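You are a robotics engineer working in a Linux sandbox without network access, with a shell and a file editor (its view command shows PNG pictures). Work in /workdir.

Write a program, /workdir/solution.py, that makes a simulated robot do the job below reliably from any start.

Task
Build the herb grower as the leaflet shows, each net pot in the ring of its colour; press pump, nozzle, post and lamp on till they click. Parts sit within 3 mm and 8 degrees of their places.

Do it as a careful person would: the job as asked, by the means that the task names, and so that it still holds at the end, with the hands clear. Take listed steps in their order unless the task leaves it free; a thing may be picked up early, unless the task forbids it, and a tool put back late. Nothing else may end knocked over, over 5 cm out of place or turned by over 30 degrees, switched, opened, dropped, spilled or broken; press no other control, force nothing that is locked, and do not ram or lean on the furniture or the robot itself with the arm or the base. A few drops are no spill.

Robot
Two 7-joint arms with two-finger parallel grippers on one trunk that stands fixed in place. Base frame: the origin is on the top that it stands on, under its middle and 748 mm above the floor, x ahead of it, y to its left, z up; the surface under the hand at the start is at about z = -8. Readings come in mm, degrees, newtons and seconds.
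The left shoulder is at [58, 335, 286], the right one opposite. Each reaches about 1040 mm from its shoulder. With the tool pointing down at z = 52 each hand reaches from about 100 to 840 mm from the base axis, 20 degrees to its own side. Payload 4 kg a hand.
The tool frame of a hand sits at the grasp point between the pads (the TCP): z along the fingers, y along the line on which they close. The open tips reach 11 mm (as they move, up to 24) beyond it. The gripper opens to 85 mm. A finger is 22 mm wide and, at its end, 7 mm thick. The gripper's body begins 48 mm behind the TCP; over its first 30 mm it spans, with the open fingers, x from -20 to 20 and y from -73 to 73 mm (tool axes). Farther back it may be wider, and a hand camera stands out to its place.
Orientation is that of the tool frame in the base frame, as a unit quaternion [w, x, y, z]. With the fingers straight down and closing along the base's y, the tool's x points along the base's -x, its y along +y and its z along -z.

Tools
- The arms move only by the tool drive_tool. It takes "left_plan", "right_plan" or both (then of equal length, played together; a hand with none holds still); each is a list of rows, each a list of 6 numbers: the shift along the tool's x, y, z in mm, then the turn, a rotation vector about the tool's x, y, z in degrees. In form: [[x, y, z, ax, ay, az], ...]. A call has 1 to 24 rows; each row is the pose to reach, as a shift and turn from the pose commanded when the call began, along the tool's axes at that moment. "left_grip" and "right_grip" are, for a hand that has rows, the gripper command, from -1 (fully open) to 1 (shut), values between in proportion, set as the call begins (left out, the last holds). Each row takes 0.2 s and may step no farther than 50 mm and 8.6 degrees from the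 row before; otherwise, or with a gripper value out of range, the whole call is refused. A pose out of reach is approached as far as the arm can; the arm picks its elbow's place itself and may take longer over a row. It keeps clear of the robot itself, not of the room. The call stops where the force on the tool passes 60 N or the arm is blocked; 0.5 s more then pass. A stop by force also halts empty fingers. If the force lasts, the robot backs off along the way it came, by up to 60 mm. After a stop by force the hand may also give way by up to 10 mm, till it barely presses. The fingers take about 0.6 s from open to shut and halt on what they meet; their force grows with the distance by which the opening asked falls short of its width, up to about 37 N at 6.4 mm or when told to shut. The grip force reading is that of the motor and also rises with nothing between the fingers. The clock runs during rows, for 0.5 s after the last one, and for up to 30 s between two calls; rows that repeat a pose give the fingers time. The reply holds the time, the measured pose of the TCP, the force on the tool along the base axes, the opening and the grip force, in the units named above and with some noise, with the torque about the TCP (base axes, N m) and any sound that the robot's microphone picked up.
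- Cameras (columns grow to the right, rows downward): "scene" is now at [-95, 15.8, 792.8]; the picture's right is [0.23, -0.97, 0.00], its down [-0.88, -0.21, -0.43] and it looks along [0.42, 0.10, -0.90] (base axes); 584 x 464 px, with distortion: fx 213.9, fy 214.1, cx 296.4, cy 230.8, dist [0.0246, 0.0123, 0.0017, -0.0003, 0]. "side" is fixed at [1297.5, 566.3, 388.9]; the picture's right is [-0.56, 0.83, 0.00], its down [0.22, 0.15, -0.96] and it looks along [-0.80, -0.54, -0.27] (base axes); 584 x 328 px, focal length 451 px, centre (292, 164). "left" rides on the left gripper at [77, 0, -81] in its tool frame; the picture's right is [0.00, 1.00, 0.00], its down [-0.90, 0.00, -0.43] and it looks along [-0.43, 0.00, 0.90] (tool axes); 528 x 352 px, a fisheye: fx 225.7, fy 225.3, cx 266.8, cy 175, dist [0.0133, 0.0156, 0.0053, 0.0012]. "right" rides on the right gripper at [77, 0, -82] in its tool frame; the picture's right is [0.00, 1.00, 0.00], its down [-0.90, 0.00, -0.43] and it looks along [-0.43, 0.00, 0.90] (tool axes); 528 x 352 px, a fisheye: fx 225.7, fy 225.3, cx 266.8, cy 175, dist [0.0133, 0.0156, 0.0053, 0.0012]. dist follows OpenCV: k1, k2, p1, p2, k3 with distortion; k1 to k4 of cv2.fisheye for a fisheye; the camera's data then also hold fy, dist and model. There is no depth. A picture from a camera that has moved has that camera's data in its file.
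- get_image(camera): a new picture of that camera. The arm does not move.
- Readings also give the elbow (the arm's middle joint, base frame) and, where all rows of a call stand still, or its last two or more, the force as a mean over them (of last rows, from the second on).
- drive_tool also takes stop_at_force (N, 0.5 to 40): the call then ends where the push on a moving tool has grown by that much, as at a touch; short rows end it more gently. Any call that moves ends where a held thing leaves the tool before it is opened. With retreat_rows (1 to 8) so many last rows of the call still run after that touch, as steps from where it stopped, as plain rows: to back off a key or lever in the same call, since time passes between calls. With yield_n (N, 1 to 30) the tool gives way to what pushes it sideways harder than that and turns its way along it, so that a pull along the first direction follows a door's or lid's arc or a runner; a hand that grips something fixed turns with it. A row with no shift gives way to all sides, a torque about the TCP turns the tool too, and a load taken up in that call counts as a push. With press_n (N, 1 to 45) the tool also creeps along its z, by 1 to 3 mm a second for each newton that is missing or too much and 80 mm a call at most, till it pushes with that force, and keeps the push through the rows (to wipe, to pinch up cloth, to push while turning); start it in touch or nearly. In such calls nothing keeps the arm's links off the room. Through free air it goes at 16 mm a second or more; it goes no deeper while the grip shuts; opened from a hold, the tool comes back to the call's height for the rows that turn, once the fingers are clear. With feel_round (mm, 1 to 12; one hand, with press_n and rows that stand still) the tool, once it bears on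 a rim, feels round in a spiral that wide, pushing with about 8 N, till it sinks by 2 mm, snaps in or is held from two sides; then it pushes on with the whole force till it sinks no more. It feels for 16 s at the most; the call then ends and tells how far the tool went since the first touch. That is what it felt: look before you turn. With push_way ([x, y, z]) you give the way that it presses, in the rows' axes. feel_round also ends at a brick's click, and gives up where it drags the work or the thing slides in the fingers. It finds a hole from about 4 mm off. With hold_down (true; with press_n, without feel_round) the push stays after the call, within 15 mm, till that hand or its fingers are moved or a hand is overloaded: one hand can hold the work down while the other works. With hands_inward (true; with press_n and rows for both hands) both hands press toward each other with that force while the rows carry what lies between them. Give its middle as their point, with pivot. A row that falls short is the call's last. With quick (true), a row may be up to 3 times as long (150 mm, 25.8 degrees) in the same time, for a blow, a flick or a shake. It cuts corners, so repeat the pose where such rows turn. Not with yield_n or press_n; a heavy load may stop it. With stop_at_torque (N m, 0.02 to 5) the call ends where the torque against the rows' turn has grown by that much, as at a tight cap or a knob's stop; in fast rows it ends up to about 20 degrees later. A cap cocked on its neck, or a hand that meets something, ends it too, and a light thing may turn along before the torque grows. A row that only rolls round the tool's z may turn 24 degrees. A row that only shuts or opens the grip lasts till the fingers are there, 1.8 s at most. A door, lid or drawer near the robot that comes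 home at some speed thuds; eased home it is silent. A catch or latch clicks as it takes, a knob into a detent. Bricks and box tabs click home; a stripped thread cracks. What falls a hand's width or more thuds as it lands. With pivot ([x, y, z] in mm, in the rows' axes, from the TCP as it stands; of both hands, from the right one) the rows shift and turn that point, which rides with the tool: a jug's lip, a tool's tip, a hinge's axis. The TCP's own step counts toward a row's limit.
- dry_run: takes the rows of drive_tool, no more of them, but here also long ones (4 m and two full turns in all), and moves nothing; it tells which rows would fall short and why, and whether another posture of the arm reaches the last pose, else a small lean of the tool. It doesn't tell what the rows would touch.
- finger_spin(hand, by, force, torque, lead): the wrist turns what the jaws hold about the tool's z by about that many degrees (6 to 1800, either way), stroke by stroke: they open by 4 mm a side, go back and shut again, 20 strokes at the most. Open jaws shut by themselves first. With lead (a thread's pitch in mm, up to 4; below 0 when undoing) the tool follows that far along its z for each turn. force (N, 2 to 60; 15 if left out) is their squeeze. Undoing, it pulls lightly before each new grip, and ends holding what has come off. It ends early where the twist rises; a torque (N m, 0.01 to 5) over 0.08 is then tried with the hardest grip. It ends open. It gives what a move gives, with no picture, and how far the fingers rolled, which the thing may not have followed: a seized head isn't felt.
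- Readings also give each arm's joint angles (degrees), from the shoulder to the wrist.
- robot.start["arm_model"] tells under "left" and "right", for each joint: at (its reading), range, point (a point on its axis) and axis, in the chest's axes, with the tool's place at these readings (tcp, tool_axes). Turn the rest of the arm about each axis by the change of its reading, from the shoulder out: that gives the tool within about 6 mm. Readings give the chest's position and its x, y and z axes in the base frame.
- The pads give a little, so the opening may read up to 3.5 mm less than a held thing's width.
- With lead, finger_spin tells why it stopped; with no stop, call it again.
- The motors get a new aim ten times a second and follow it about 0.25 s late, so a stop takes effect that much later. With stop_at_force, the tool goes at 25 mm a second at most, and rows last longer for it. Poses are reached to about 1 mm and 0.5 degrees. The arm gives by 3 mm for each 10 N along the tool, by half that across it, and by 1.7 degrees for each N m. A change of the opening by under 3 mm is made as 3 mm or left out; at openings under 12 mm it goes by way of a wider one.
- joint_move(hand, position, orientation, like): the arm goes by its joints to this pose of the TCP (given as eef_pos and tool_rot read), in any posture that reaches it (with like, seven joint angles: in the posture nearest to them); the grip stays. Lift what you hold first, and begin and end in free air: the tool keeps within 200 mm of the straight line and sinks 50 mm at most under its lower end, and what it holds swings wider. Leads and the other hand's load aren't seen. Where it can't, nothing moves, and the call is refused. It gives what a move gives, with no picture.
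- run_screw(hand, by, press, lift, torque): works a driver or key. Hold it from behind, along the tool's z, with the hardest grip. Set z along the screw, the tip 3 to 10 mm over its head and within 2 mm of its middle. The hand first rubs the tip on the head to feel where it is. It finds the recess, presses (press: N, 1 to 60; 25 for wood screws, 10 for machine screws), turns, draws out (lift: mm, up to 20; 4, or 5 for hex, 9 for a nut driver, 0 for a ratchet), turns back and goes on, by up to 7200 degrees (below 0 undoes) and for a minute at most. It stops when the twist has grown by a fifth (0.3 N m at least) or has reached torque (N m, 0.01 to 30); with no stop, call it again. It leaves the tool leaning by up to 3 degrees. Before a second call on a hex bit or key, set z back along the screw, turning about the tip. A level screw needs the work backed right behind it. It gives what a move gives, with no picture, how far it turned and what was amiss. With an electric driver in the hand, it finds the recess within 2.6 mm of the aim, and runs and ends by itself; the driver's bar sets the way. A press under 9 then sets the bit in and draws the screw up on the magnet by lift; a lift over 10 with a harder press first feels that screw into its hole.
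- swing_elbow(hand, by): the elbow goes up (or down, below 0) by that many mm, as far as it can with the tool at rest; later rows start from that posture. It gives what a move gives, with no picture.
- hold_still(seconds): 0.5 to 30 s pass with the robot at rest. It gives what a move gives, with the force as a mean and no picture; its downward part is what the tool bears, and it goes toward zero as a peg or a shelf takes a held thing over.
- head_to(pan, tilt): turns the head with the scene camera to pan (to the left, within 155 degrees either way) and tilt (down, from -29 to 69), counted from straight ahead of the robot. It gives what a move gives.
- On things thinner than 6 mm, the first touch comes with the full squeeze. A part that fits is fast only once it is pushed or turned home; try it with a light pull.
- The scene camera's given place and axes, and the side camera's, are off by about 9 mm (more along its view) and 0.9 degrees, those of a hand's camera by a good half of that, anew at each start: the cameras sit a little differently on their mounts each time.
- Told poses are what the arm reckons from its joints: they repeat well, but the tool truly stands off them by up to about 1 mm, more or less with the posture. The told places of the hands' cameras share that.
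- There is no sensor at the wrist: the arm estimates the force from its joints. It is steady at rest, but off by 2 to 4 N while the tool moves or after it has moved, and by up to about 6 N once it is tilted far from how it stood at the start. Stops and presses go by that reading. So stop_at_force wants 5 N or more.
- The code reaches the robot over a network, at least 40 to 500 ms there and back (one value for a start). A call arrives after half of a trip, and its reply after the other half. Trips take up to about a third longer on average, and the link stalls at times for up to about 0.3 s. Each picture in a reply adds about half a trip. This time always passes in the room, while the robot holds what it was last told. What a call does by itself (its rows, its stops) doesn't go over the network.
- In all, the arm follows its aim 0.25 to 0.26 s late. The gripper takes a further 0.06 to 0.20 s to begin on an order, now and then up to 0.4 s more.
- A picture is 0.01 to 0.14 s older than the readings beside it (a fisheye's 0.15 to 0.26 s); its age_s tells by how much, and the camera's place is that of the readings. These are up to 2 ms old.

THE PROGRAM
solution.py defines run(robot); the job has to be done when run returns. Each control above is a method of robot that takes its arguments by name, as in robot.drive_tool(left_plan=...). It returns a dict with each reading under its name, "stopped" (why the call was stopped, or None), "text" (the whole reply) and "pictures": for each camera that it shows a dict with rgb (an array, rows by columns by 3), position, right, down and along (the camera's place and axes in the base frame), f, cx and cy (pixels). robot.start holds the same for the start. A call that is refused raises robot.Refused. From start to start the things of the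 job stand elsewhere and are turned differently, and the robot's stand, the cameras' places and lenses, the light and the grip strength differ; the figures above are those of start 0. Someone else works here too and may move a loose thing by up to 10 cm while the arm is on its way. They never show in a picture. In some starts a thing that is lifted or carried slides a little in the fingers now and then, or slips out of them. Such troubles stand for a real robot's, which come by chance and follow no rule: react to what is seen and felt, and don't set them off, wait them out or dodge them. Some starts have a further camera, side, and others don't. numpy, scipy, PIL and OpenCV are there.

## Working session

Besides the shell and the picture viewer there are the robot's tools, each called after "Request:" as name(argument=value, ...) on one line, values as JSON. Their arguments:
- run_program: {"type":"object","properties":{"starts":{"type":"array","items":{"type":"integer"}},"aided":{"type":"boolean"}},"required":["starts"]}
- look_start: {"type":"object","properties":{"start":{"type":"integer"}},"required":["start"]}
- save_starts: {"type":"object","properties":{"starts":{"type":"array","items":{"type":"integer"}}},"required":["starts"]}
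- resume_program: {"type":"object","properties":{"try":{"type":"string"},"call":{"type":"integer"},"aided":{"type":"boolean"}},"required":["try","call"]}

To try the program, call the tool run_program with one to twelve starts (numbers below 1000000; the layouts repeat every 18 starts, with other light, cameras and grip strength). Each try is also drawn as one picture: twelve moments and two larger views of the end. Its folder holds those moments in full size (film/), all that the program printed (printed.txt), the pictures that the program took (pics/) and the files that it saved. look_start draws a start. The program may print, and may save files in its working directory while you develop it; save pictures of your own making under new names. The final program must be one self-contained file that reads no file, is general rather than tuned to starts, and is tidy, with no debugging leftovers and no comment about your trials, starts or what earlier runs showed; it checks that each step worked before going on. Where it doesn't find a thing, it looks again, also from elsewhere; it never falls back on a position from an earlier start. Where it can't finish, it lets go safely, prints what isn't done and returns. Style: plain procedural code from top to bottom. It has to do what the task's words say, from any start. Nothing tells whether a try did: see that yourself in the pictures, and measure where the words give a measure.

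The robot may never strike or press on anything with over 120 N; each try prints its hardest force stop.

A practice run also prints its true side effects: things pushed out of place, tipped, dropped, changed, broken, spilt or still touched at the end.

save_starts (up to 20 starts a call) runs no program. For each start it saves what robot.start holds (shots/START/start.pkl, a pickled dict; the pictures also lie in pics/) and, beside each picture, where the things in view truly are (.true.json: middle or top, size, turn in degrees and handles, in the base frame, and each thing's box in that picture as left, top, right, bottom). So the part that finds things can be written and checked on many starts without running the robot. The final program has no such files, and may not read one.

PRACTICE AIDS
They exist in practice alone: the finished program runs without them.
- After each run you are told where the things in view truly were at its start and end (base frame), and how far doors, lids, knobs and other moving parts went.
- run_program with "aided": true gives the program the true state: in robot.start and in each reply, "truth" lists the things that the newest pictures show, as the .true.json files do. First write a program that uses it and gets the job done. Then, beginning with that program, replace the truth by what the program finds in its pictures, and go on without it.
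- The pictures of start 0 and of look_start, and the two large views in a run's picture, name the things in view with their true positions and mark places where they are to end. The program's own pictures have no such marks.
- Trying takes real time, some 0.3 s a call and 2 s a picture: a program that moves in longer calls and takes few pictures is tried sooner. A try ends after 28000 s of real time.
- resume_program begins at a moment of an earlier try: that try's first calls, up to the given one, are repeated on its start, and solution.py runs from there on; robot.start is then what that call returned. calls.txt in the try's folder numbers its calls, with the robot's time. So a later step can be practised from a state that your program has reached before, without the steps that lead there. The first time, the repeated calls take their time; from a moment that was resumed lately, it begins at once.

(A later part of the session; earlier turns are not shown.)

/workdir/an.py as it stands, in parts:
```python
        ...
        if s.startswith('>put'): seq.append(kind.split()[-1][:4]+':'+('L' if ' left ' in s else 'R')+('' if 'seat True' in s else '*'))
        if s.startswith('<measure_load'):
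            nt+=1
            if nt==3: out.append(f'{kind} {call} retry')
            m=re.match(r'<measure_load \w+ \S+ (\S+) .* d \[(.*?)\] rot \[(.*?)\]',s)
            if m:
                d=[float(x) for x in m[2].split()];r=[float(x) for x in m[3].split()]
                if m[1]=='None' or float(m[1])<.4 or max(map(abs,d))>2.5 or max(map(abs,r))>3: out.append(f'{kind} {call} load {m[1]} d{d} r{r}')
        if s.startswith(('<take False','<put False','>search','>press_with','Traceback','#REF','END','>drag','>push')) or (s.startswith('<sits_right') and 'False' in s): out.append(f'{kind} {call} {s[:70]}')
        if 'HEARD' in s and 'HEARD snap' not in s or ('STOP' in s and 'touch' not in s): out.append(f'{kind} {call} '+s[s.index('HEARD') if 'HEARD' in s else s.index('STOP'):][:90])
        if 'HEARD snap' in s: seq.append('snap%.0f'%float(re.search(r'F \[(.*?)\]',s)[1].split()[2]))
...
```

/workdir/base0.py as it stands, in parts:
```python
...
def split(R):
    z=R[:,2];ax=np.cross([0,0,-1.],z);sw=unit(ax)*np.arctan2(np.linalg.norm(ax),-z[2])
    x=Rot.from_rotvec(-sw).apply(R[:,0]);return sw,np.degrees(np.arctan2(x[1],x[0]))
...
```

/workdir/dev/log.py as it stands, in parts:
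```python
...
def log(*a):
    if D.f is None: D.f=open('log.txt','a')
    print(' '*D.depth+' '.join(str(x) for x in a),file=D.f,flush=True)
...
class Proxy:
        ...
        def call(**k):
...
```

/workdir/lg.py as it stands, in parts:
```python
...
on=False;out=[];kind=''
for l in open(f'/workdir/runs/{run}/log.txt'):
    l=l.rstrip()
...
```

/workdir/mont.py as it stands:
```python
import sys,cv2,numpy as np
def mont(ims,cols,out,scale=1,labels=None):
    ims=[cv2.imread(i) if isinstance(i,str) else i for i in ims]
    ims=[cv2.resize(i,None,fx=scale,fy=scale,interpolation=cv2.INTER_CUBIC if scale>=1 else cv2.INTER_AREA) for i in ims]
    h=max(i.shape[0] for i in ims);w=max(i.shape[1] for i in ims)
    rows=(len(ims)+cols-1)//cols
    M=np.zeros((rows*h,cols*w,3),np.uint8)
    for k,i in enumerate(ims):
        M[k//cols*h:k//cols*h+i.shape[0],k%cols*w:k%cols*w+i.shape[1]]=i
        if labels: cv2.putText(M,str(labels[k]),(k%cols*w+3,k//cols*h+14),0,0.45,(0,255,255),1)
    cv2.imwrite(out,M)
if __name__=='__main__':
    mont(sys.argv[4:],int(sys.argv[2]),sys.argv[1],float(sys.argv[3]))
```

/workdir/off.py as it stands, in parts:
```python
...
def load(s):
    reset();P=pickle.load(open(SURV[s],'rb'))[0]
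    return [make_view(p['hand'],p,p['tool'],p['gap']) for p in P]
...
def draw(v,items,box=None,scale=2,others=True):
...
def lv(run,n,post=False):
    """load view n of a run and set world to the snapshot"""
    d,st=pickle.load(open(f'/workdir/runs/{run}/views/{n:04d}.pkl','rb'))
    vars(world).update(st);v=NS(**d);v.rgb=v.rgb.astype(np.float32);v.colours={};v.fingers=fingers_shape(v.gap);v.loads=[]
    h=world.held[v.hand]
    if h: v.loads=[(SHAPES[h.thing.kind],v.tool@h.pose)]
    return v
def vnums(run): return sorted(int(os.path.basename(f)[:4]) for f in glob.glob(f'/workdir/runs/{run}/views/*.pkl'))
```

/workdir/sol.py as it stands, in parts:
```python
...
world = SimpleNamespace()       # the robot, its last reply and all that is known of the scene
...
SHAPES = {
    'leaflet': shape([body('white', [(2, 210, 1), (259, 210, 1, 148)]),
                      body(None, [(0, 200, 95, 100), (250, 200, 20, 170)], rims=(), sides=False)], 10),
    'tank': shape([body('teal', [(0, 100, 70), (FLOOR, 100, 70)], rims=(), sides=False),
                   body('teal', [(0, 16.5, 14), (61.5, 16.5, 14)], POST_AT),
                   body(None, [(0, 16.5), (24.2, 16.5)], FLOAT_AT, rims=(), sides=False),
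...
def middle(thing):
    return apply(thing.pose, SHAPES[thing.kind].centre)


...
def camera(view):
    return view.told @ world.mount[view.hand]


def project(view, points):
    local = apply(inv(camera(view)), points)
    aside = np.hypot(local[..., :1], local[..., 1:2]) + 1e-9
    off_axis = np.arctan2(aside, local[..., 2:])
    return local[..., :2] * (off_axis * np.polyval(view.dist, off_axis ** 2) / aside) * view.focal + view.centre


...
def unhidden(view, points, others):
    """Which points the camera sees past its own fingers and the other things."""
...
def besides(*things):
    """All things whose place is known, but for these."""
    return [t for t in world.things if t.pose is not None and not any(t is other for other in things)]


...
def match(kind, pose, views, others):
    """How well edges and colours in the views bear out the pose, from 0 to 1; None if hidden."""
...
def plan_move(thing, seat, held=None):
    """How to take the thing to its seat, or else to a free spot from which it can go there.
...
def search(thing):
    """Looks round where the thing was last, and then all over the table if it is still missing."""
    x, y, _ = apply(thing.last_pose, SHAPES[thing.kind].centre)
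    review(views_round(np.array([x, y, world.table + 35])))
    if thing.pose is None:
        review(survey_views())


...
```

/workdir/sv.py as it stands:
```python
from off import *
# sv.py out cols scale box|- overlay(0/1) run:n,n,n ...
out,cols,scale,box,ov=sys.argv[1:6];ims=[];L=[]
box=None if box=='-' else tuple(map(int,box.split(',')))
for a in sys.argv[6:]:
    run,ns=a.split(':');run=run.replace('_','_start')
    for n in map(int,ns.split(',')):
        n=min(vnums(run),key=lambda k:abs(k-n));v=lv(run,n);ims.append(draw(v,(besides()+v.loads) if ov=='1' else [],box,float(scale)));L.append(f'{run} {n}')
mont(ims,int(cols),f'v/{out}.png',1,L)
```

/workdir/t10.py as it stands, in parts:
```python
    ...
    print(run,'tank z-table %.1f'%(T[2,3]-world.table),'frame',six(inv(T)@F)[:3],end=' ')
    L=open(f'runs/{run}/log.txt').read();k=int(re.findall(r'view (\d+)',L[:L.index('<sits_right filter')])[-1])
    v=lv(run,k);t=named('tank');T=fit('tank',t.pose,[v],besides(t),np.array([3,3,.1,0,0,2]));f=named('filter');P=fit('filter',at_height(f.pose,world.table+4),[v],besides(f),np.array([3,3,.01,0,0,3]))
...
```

```bash
cd /workdir && cat > tr.py <<'E'
import sys,re
# tr.py run [from-call] [to-call]: one line per try that isn't plain
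run=sys.argv[1].replace('_','_start');lo=int(sys.argv[2]) if len(sys.argv)>2 else 0;hi=int(sys.argv[3]) if len(sys.argv)>3 else 1e9
def r0(s): return re.sub(r'-?\d+\.\d',lambda m:str(round(float(m[0]))),s).replace('|0 0 y','y')
last=None;rep=0
for blk in open(f'/workdir/runs/{run}/log.txt').read().split('===== '):
    m=re.match(r'(.*) call (\d+)',blk);kind,call=(m[1],int(m[2])) if m else('survey',0)
    if not lo<=call<=hi: continue
    o=[];plain=True;nt=0
    for s in map(str.strip,blk.split('\n')):
        m=re.search(r'^<plan_move.*PLAN .* (left|right) cost (\S+) seat (\w+) gaps (\S+) from (.*) to (\[.*\])',s)
        if s.startswith('>take') or s.startswith('>put') and 'from hand' in s and not o:
            m=re.search(r'PLAN .* (left|right) cost (\S+) seat (\w+) gaps (\S+) from (.*) to (\[.*\])',s)
            o.append(f'{m[1][0].upper()} c{m[2]} w{m[4].split("/")[0]} {r0(m[5])}>'+('seat' if m[3]=='True' else r0(m[6])));plain&=m[3]=='True' or '-r' not in sys.argv and call>=0 and len(sys.argv)<3
        elif s.startswith(('<take False','<put False','>search','>press_with','Traceback','#REF','>drag','>untwist','>shove')) or (s.startswith('<sits_right') and 'False' in s): o.append(' '.join(s.split()[:5 if 'sits' in s else 2 if s[0]=='<' else 3 if 'search' in s else 1]));plain=False
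        elif s.startswith('FOUND') and call: o.append(r0(s[6:]));plain=False
        elif 'SYNTH' in s: o.append('DROP '+r0(s[s.index('['):]));plain=False
        elif 'HEARD' in s and 'HEARD snap' not in s or ('STOP' in s and 'touch' not in s): o.append(s[s.index('HEARD') if 'HEARD' in s else s.index('STOP'):][:80].strip());plain=False
        elif s.startswith('<measure_load'):
            nt+=1;m=re.match(r'<measure_load \w+ \S+ (\S+) .* d \[(.*?)\] rot \[(.*?)\]',s)
            if nt==3: o.append('retry');plain=False
            if m and nt<3:
                d=[round(float(x)) for x in m[2].split()];r=[round(float(x)) for x in m[3].split()]
                if m[1]=='None' or float(m[1])<.33 or max(map(abs,d))>3 or max(map(abs,r))>4: o.append(f'load {m[1]} d{d} r{r}'.replace(', ',','));plain=False
        elif s.startswith('END'): o.append(s);plain=False
    if not plain or len(sys.argv)>2:
        t='; '.join(o)
        if t==last: rep+=1;continue
        if rep: print('  x',rep);rep=0
        print(call,kind+':',t);last=t
E
for s in 4 9 10 12 7; do echo "## $s"; python tr.py 016_$s | cut -c1-230; done
```

```text
## 4
37 pump: L c0.1 w42 [426 135 35 y-90]>seat; STOP row 13 (left hand): the held thing left the tool; <put False; >search pump; STOP note left hand out of reach, approached as far as the arm can: row 1
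57 pump: R c7.8 w42 [505 -15 35 |2 31 y-4]>[589 -426 27 |-52 30 y-120]; DROP [496 -99 111 |32 78 y46]; <put False; >search pump
113 pump: R c0.0 w42 [576 -468 36 y-90]>seat; STOP note right hand out of reach, approached as far as the arm can: row 1
140 nozzle: R c0.2 w28 [638 -20 38 y41]>seat; DROP [593 -20 87 y-9]; HEARD thud, thud, thud, thud; <put False; >search nozzle
162 nozzle: L c0.9 w28 [340 472 112 |5 -2 y70]>seat; >search nozzle; <take False
173 nozzle: L c3.0 w28 [35 556 93 |-69 0 y90]>seat; STOP note left hand out of reach, approached as far as the arm can: row 1; >search nozzle; >untwist; <take False
191 nozzle: L c0.2 w28 [465 740 49 |3 3 y130]>seat; >search nozzle; <take False
209 nozzle: L c4.9 w28 [738 321 43 |-24 -15 y-56]>[564 525 32 |-45 0 y90]; >search nozzle; <take False
227 nozzle: L c7.9 w28 [517 736 41 |5 -30 y29]>[564 525 32 |-45 0 y90]; >search nozzle; <take False
245 nozzle: L c5.5 w28 [670 447 104 |-29 -1 y-89]>[564 525 32 |-45 0 y90]; >search nozzle; <take False
258 nozzle: L c2.2 w28 [281 558 92 |30 66 y-22]>seat; >search nozzle; <take False; STOP GAVE UP nozzle; END calls 274 clock 607.0 real 814 cpu 128
## 9
35 pump: R c2.3 w42 [382 218 28 y107]>seat; DROP [426 167 81 y-18]; <put False; >search pump; STOP note right hand out of reach, approached as far as the arm can: row 1
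58 pump: >drag; >search pump; STOP note left hand out of reach, approached as far as the arm can: row 1
77 pump: >drag; >search pump
  x 1
116 pump: >drag; STOP note right hand out of reach, approached as far as the arm can: row 1; >search pump
137 pump: >drag; >search pump; STOP note left hand out of reach, approached as far as the arm can: row 1
156 pump: >drag; >search pump
175 pump: R c8.0 w32 [480 126 34 |15 3 y-79]>[600 -331 19 |75 0 y90]; <take False; STOP GAVE UP pump; END calls 178 clock 515.9 real 762 cpu 156
## 10
36 pump: >drag; >search pump; STOP note right hand out of reach, approached as far as the arm can: row 1
51 pump: L c8.3 w42 [328 159 21 |29 -7 y-104]>[445 -238 19 |-52 30 y-120]; STOP row 6 (left hand): the held thing left the tool; <take False; >search pump
71 pump: L c8.5 w42 [325 161 21 |29 -6 y-102]>[409 -342 19 |-52 30 y-120]; DROP [360 -22 96 |54 -14 y-23]; HEARD thud; <put False; >search pump
92 pump: L c5.4 w42 [311 -57 33 |-5 5 y31]>[532 -276 22 |0 -45 y0]; >search pump; STOP note left hand out of reach, approached as far as the arm can: row 1; <take False
105 pump: L c8.5 w42 [319 -52 29 |-25 38 y-149]>seat; >search pump; <take False
124 pump: L c14.5 w42 [317 -52 29 |-23 32 y-148]>[434 -246 26 |0 -15 y180]; >search pump; <take False
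144 pump: >drag; >search pump; STOP note right hand out of reach, approached as far as the arm can: row 1
164 pump: >drag; >search pump; STOP note left hand out of reach, approached as far as the arm can: row 1; STOP GAVE UP pump; END calls 180 clock 459.1 real 662 cpu 133
## 12
37 pump: L c14.5 w42 [370 -6 25 y-4]>[303 -25 25 y-90]; DROP [346 -5 98 |13 89 y82]; HEARD thud; <put False; >search pump
146 float: R c0.8 w8 [625 1 82 y-20]>seat; DROP [624 1 82 y0]; <take False; >search float; STOP note right hand out of reach, approached as far as the arm can: row 1
166 float: >drag; >search float
203 float: R c7.2 w27 [531 -551 20 |-41 23 y-120]>[507 -583 20 |22 -39 y-150]; <take False
207 float: R c7.3 w27 [523 -546 20 |-40 24 y-121]>[498 -577 20 |22 -39 y-150]; HEARD thud STOP row 6 (right hand): the held thing left the tool; <take False; >search float
281 deck: R c0.6 w10 [254 188 31 y-175]>seat; DROP [311 84 196 y-138]; HEARD thud; <put False; >search deck
306 deck: R c0.1 w10 [366 100 34 |0 -1 y122]>seat; >search deck; <take False
  x 1
336 deck: L c1.5 w10 [367 97 35 |6 4 y-58]>seat; >search deck; <take False
352 deck: R c3.7 w10 [366 99 34 |0 -1 y-58]>[495 -436 31 y90]; >search deck; <take False
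370 deck: R c3.8 w10 [361 107 36 |-26 -16 y122]>seat; >search deck; <take False
387 deck: R c4.1 w10 [366 100 34 |0 -1 y122]>seat; >search deck; <take False
404 deck: R c4.5 w10 [371 92 36 |25 15 y-58]>[258 168 33 |-15 -26 y150]; >search deck; <take False; STOP GAVE UP deck; END calls 417 clock 989.4 real 1166 cpu 145
## 7
0 survey: >untwist
37 pump: >drag; >search pump; STOP note right hand out of reach, approached as far as the arm can: row 1
52 pump: R c10.3 w42 [347 170 27 y123]>[510 -371 27 y-90]; DROP [410 7 100 |72 -53 y144]; <put False; >search pump
138 nozzle: L c0.5 w28 [579 134 35 y40]>seat; DROP [578 133 84 y-1]; <put False; >search nozzle
186 float: L c0.3 w8 [432 297 84 y-20]>seat; DROP [434 33 56 y20]; load 0.72 d[-3,0,0] r[0,-5,0]; retry
278 red pot: L c0.5 w35 [583 217 55 y-82]>seat; DROP [471 125 85 y22]; <put False; >search red pot
405 pellet: R c0.5 w23 [638 -89 61 y-20]>seat; DROP [626 -71 84 y22]; <put False; >search pellet
539 cap: R c1.3 w34 [626 -30 29 y-52]>seat; DROP [614 -22 83 y10]; HEARD thud; <put False; >search cap
560 cap: R c0.9 w34 [313 118 101 |2 2 y-35]>seat; >search cap; <take False
573 cap: >search cap
  x 4
629 cap: >search cap; STOP GAVE UP cap
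640 post: L c5.8 w26 [454 260 24 |-10 44 y12]>[564 -162 149 |-45 0 y-90]; STOP note left hand out of reach, approached as far as the arm can: row 1
659 post: R c0.5 w20 [564 -180 169 y0]>seat; STOP note right hand out of reach, approached as far as the arm can: row 1
685 lamp: L c3.5 w25 [393 405 26 y14]>seat; END calls 709 clock 1361.4 real 1750 cpu 198
```

```bash
cd /workdir && sed -i "s/elif 'SYNTH' in s:/elif s.endswith('can: row 1'): pass\n        elif 'SYNTH' in s:/" tr.py && cat > sd.py <<'E'
from off import *
# sd.py ncols size margin run:call[:kind] ... last views before that install state, with the state's overlay
nc,size,margin=map(int,sys.argv[1:4]);ims=[];L=[]
for a in sys.argv[4:]:
    run,n,*k=a.split(':');run=run.replace('_','_start');n=int(n)
    sts=sorted(int(f[-8:-4]) for f in glob.glob(f'runs/{run}/states/*.pkl'));p=max([0]+[s for s in sts if s<n])
    ns=[x for x in vnums(run) if p<x<=n];vs=[lv(run,x) for x in ns]
    vars(world).update(pickle.load(open(f'runs/{run}/states/{n:04d}.pkl','rb'))[0])
    kind=k[0] if k else next(s for s in world.steps if not s.done).kind
    c=[t for t in world.things if t.kind.startswith(kind) and not t.seat]
    t=min(c,key=lambda t:t.last_pose[2,2]-t.last_pose[2,3]/100);t.pose=t.last_pose
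    vs=[v for v in vs if unhidden(v,middle(t)[None],[])[0]][-4:] or vs
    for v in ([vs[i] for i in np.linspace(0,len(vs)-1,nc).round().astype(int)] if nc!=2 else [vs[0],vs[len(vs)//2]]):
        c=project(v,middle(t));r=SHAPES[t.kind].radius*225/norm(camera(v)[:3,3]-middle(t))+margin;c=np.clip(c,r,np.array([528,352])-r)
        ims.append(draw(v,[t] if 'A' not in os.environ else besides(),np.r_[c-r,c+r].astype(int).clip(0),size));L.append(f'{run[-2:]} {v.n}')
mont(ims,1600//size//nc*nc,'v/a.png',1,L)
E
python sd.py 3 260 22 016_4:57 016_9:58 016_9:175 016_10:36 016_10:92 016_10:144 016_12:306 016_12:166 016_7:37 016_4:162
```

```text
(no output)
```

View /workdir/v/a.png

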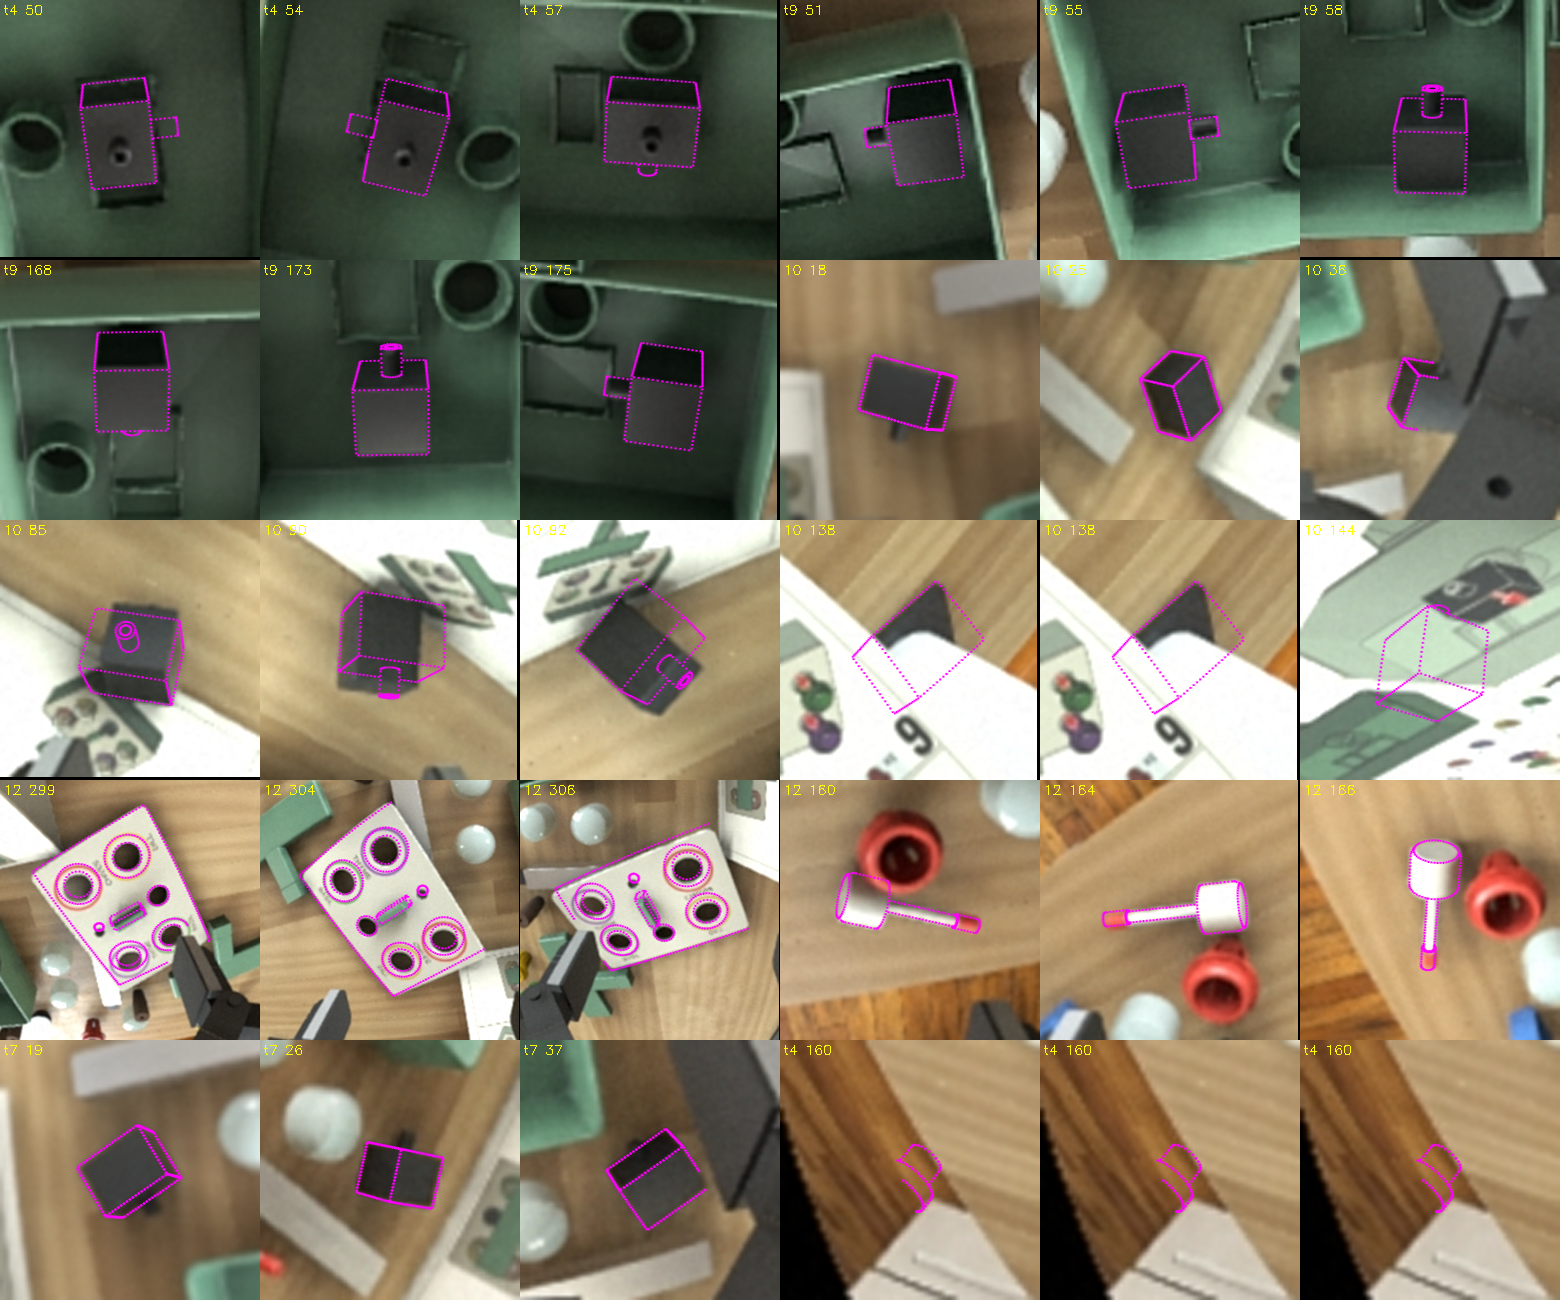

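```bash
cd /workdir && python tr.py 016_8 | cut -c1-170 | awk 'NR<=26'
```

```text
0 survey: >untwist
37 pump: R c13.3 w42 [378 346 28 |2 -30 y-176]>[453 -262 28 |-26 15 y60]; STOP row 5 (right hand): the held thing left the tool; <take False; >search pump
166 filter: L c0.8 w34 [620 301 40 y21]>seat; DROP [557 107 86 y-40]; <put False; >search filter
205 filter: R c1.6 w34 [450 -268 38 y30]>seat; load 0.79 d[1,0,0] r[0,7,0]; <sits_right filter False 0.24 0.73; <sits_right filter False 0.39 0.67
238 filter: R c2.8 w34 [518 -1 46 |-7 -1 y103]>seat; load 0.23 d[0,0,0] r[0,0,0]; <put False
248 filter: R c0.9 w34 hand>seat; load 0.31 d[0,0,0] r[0,0,0]; retry; <put False
295 filter: R c1.7 w34 hand>seat; load 0.63 d[-2,0,-1] r[0,-10,0]; retry
316 deck: L c4.0 w10 [238 374 39 |3 30 y-6]>seat; >search tank; <put False
356 purple pot: R c0.5 w35 [617 -142 58 y-31]>seat; DROP [496 -43 94 y70]; <put False; >search purple pot
378 red pot: L c0.5 w35 [604 218 58 y-47]>seat; DROP [546 159 88 y-34]; <put False; >search red pot
401 red pot: >drag; >search red pot
492 pellet: L c0.0 w23 [519 274 64 y-74]>seat; load 0.74 d[1,1,-4] r[0,4,0]; retry; <put False
551 pellet: L c1.8 w23 hand>seat; load 0.69 d[-4,0,-2] r[0,-10,0]; load 0.76 d[4,0,1] r[0,8,0]; retry; <sits_right pellet False 0.20 0.27; <sits_right pellet False 0.25 0
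619 pellet: L c0.1 w23 [642 53 64 y-14]>seat; DROP [541 -6 97 y65]; <put False; >search pellet
641 pellet: R c0.8 w23 [663 -78 64 y108]>seat; retry; HEARD thud; <sits_right pellet False 0.24 0.33; <sits_right pellet False 0.25 0.28
710 pellet: R c0.4 w23 [694 -158 64 y-82]>seat; DROP [612 -111 88 y50]; <put False; >search pellet
750 pellet: R c0.0 w23 [597 -387 62 y-90]>seat; retry; <put False
789 pellet: R c2.8 w23 hand>seat; load 0.74 d[-5,0,7] r[0,0,0]; load 0.77 d[-2,0,4] r[0,1,0]; HEARD thud; <sits_right pellet False 0.24 0.32; <sits_right pellet False 0.2
812 pellet: R c7.2 w23 [475 -166 31 |-10 -10 y131]>[636 -279 37 |75 0 y90]; DROP [600 -243 91 |-23 -14 y94]; <put False; >search pellet
837 pellet: R c7.4 w23 [449 -414 28 |9 43 y-12]>[510 -397 47 |45 0 y90]; load 0.82 d[2,1,1] r[0,7,0]
854 pellet: R c0.0 w23 [510 -381 73 y-20]>seat; <take False
857 pellet: R c0.0 w23 [514 -386 73 y-23]>seat; >search pellet; <take False
876 pellet: R c0.0 w23 [512 -385 73 y3]>seat; >search pellet; <take False
894 pellet: R c0.0 w23 [513 -385 73 y-41]>seat; >search pellet; <take False
913 pellet: R c0.0 w23 [513 -386 73 y22]>seat; >search pellet; <take False
931 pellet: R c0.0 w23 [512 -385 73 y-59]>seat; >search pellet; <take False; STOP GAVE UP pellet
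```

```bash
cd /workdir && python tr.py 016_8 356 378 | cut -c1-200;  python lg.py 016_8 '#856' 9 | cut -c1-130; python lg.py 016_8 '#322' 40 0 | grep "track tank" | head -3 | cut -c1-130; python sd.py 3 260 22 016_8:186 016_8:238 016_8:378:purple 016_8:401 016_8:619 016_8:641 2>&1 | tail -1; ls runs/016_start8/states | tr '\n' ' ' | sed 's/.pkl//g' | cut -c1-200; python sv.py b 3 1.2 50,0,480,352 1 016_8:325,328,860
```

```text
356 purple pot: R c0.5 w35 [617 -142 58 y-31]>seat; DROP [496 -43 94 y70]; <put False; >search purple pot
378 purple pot: 
378 red pot: L c0.5 w35 [604 218 58 y-47]>seat; DROP [546 159 88 y-34]; <put False; >search red pot
 #856 1852.0s swing r n0 [510.7 -380.9 127.8 |0.1 -0.1 y-19.6] F [ 0.2 -0.4 1.3] gap 85.2/0
 view 857 right
 <track pellet 0.69 0.69 [514.3 -386.3 7.7 |0.1 0.1 y87.4] d[-5.7 -4.3 0 |0 0 y-2.6]
<take False
===== pellet call 857 table -0.7
<plan_move pellet PLAN pellet right cost 0 seat True gaps 23/41/41 from [514.5 -386.4 72.8 |0.1 0.1 y-22.6] to [461.8 79.7 111.2 |
<plan_move pellet PLAN pellet right cost 10.8 seat False gaps 23/41/41 from [600.3 -169.4 30.8 |-0.3 -2.3 y94.4] to [606.0 -273.1 
<plan_move pellet cpu1.5
<plan_move pellet PLAN pellet right cost 13.1 seat False gaps 23/36/41 from [362.7 -225.0 32.2 |15.2 5.6 y-63.7] to [384.0 -440.8 
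(833 lines)
 <track tank 1 [511.9 27.8 -1.8 |0 0 y103.3] d[0.0 0 0 |0 0 y0.0]
 <track tank 0.36 0.36 [511.9 27.8 -1.8 |0 0 y103.3] d[0.0 0 0 |0 0 y0.0]
  <track tank 0.55 0.55 [511.5 28.2 -1.8 |0 0 y103.3] d[0.5 0.3 0 |0 0 y0.0]
FileNotFoundError: [Errno 2] No such file or directory: 'runs/016_start8/states/0186.pkl'
0037 0059 0076 0094 0120 0149 0166 0187 0205 0238 0248 0295 0316 0345 0356 0378 0401 0418 0435 0456 0475 0492 0551 0619 0641 0710 0731 0750 0789 0812 0837 0854 0857 0876 0894 0913 0931 0950 0969 0988 
```

```bash
cd /workdir && python sd.py 3 260 26 016_8:187 016_8:238 016_8:378:purple 016_8:401 016_8:619 016_8:641 016_8:876 016_8:345:tank
```

```text
Traceback (most recent call last):
  File "/workdir/sd.py", line 11, in <module>
    t=min(c,key=lambda t:t.last_pose[2,2]-t.last_pose[2,3]/100);t.pose=t.last_pose
ValueError: min() iterable argument is empty
```

View /workdir/v/a.png

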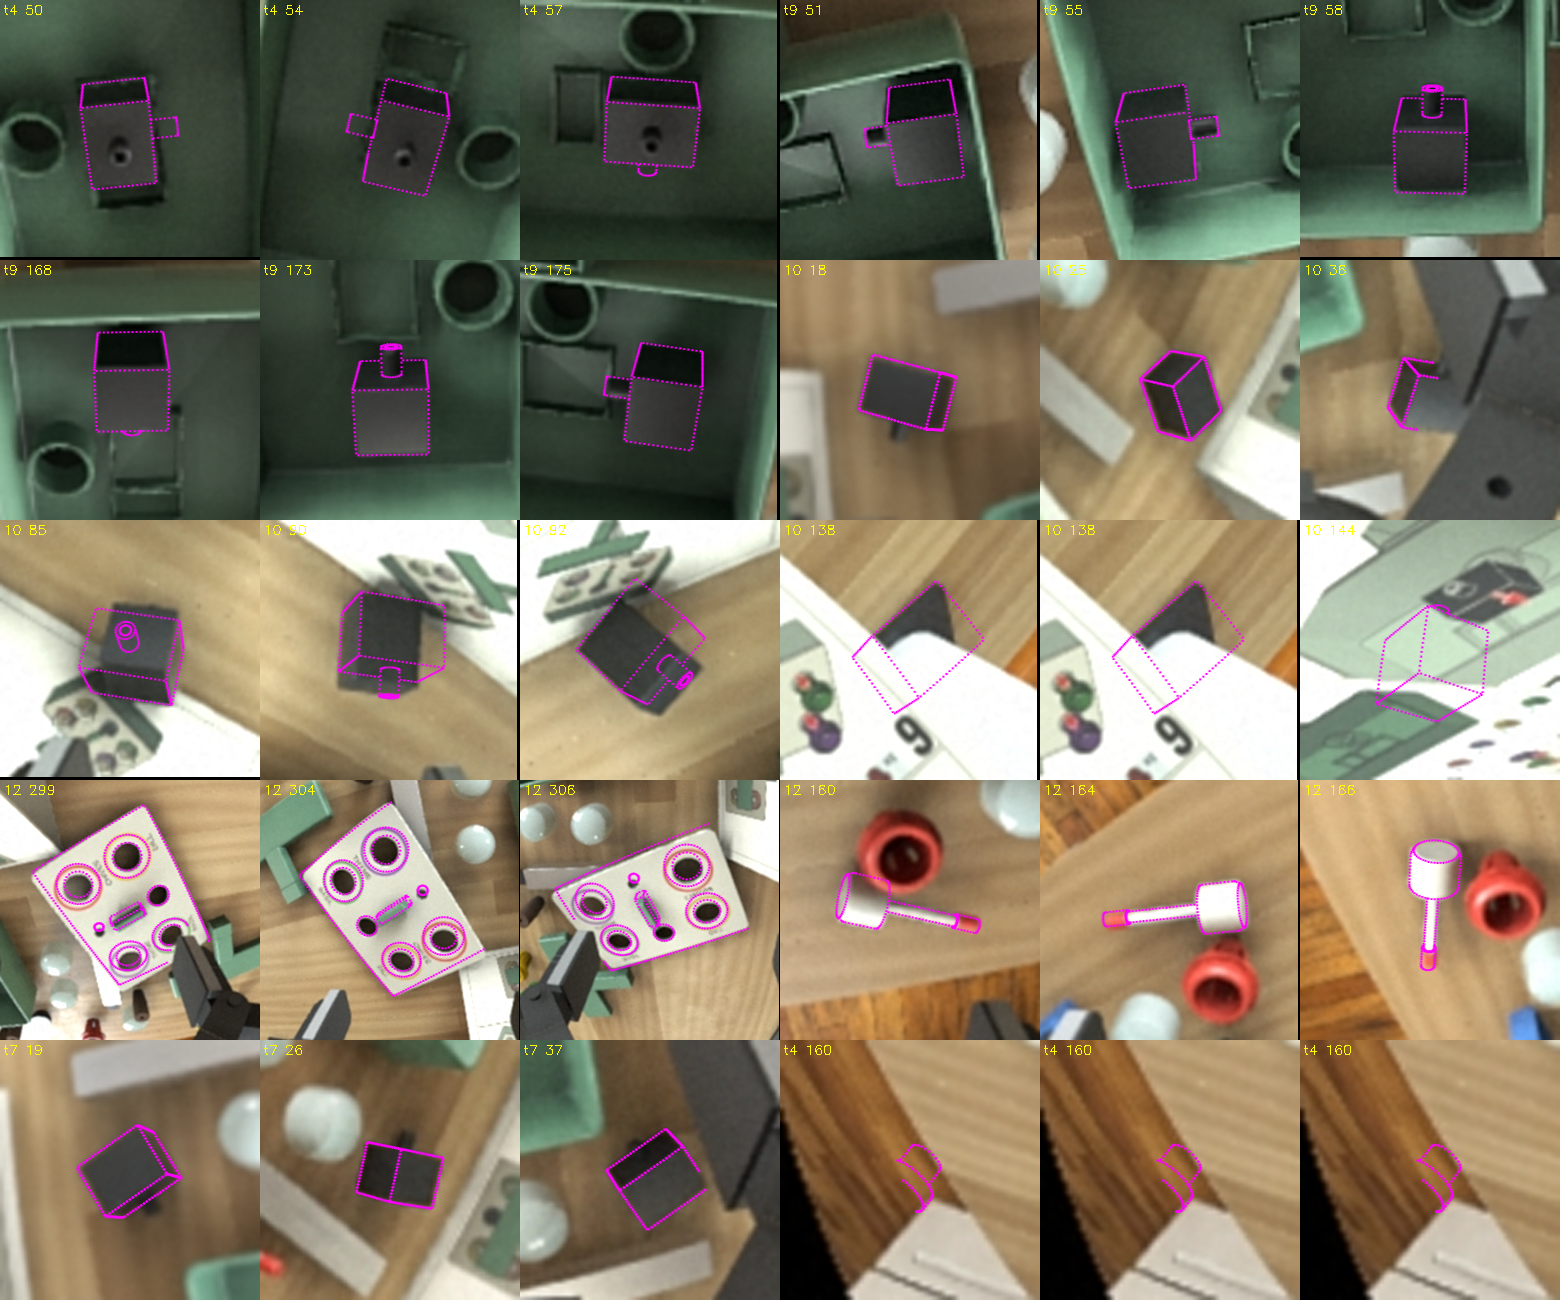

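View /workdir/v/b.png

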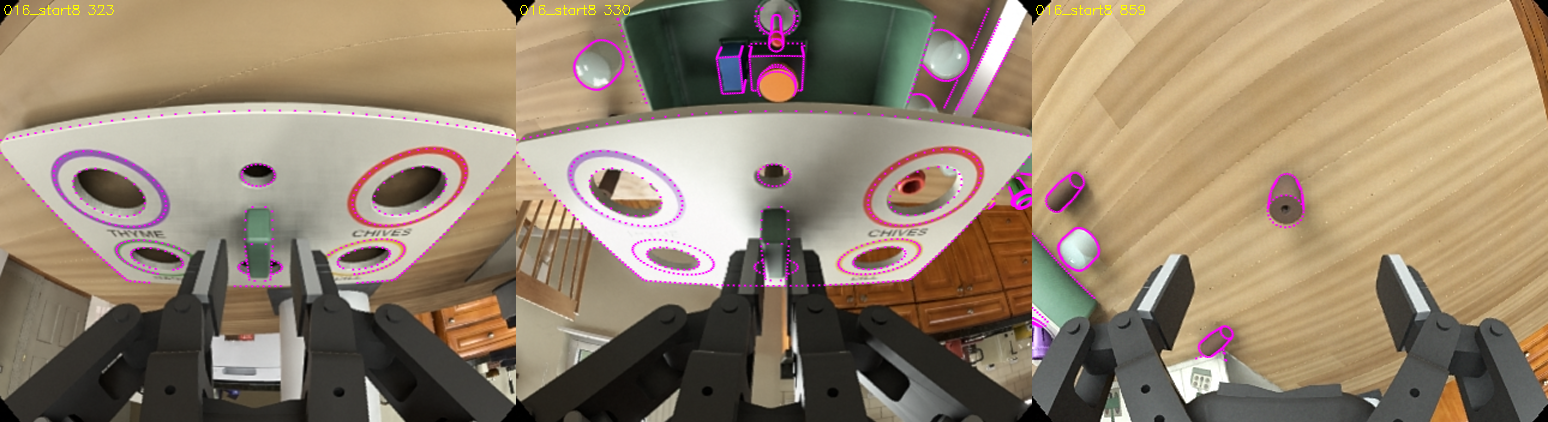

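```bash
cd /workdir && ls && wc -l src/*.py && cat mk.py ed.py
```

```text
an.py
base0.py
core0.py
data
dev
ed.py
geo.py
lg.py
lib.py
meas.py
mk.py
mont.py
off.py
old
pics
runs
sd.py
shots
sol.py
solution.py
src
start0
sv.py
t1.py
t10.py
t11.py
t2.py
t3.py
t4.py
t5.py
t6.py
t7.py
t8.py
t9.py
tr.py
v
   81 src/a_geometry.py
  158 src/b_models.py
  123 src/c_motion.py
  216 src/d_edges.py
  225 src/e_find.py
  218 src/f_plan.py
  357 src/g_skills.py
   90 src/h_main.py
 1468 total
import sys,glob
# mk.py [piece-letters|all] [dev files...]
which=sys.argv[1] if len(sys.argv)>1 else 'all'
fs=[f for f in sorted(glob.glob('/workdir/src/*.py')) if which=='all' or f.split('/')[-1][0] in which]
src=''.join(open(f).read() for f in fs).rstrip('\n')+'\n'
open('/workdir/sol.py','w').write(src)
for f in sys.argv[2:]: src+='\n\n'+open('/workdir/dev/'+f+'.py').read()
open('/workdir/solution.py','w').write(src)
compile(src,'solution.py','exec')
import glob
def rep(a,b,n=1):
    hit=[f for f in glob.glob('/workdir/src/*.py') if a in open(f).read()]
    assert len(hit)==1,(hit,a[:60]);s=open(hit[0]).read();assert n==0 or s.count(a)==n,(s.count(a),a[:60]);open(hit[0],'w').write(s.replace(a,b))
def fn(name,new):
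    import re
    hit=[f for f in glob.glob('/workdir/src/*.py') if '\ndef %s('%name in open(f).read()];assert len(hit)==1,(name,hit)
    s=open(hit[0]).read();i=s.index('\ndef %s('%name)+1;j=s.find('\n\n\n',i);j=len(s) if j<0 else j+3
    open(hit[0],'w').write(s[:i]+(new.strip('\n')+'\n\n\n' if new.strip() else '')+s[j:])
```

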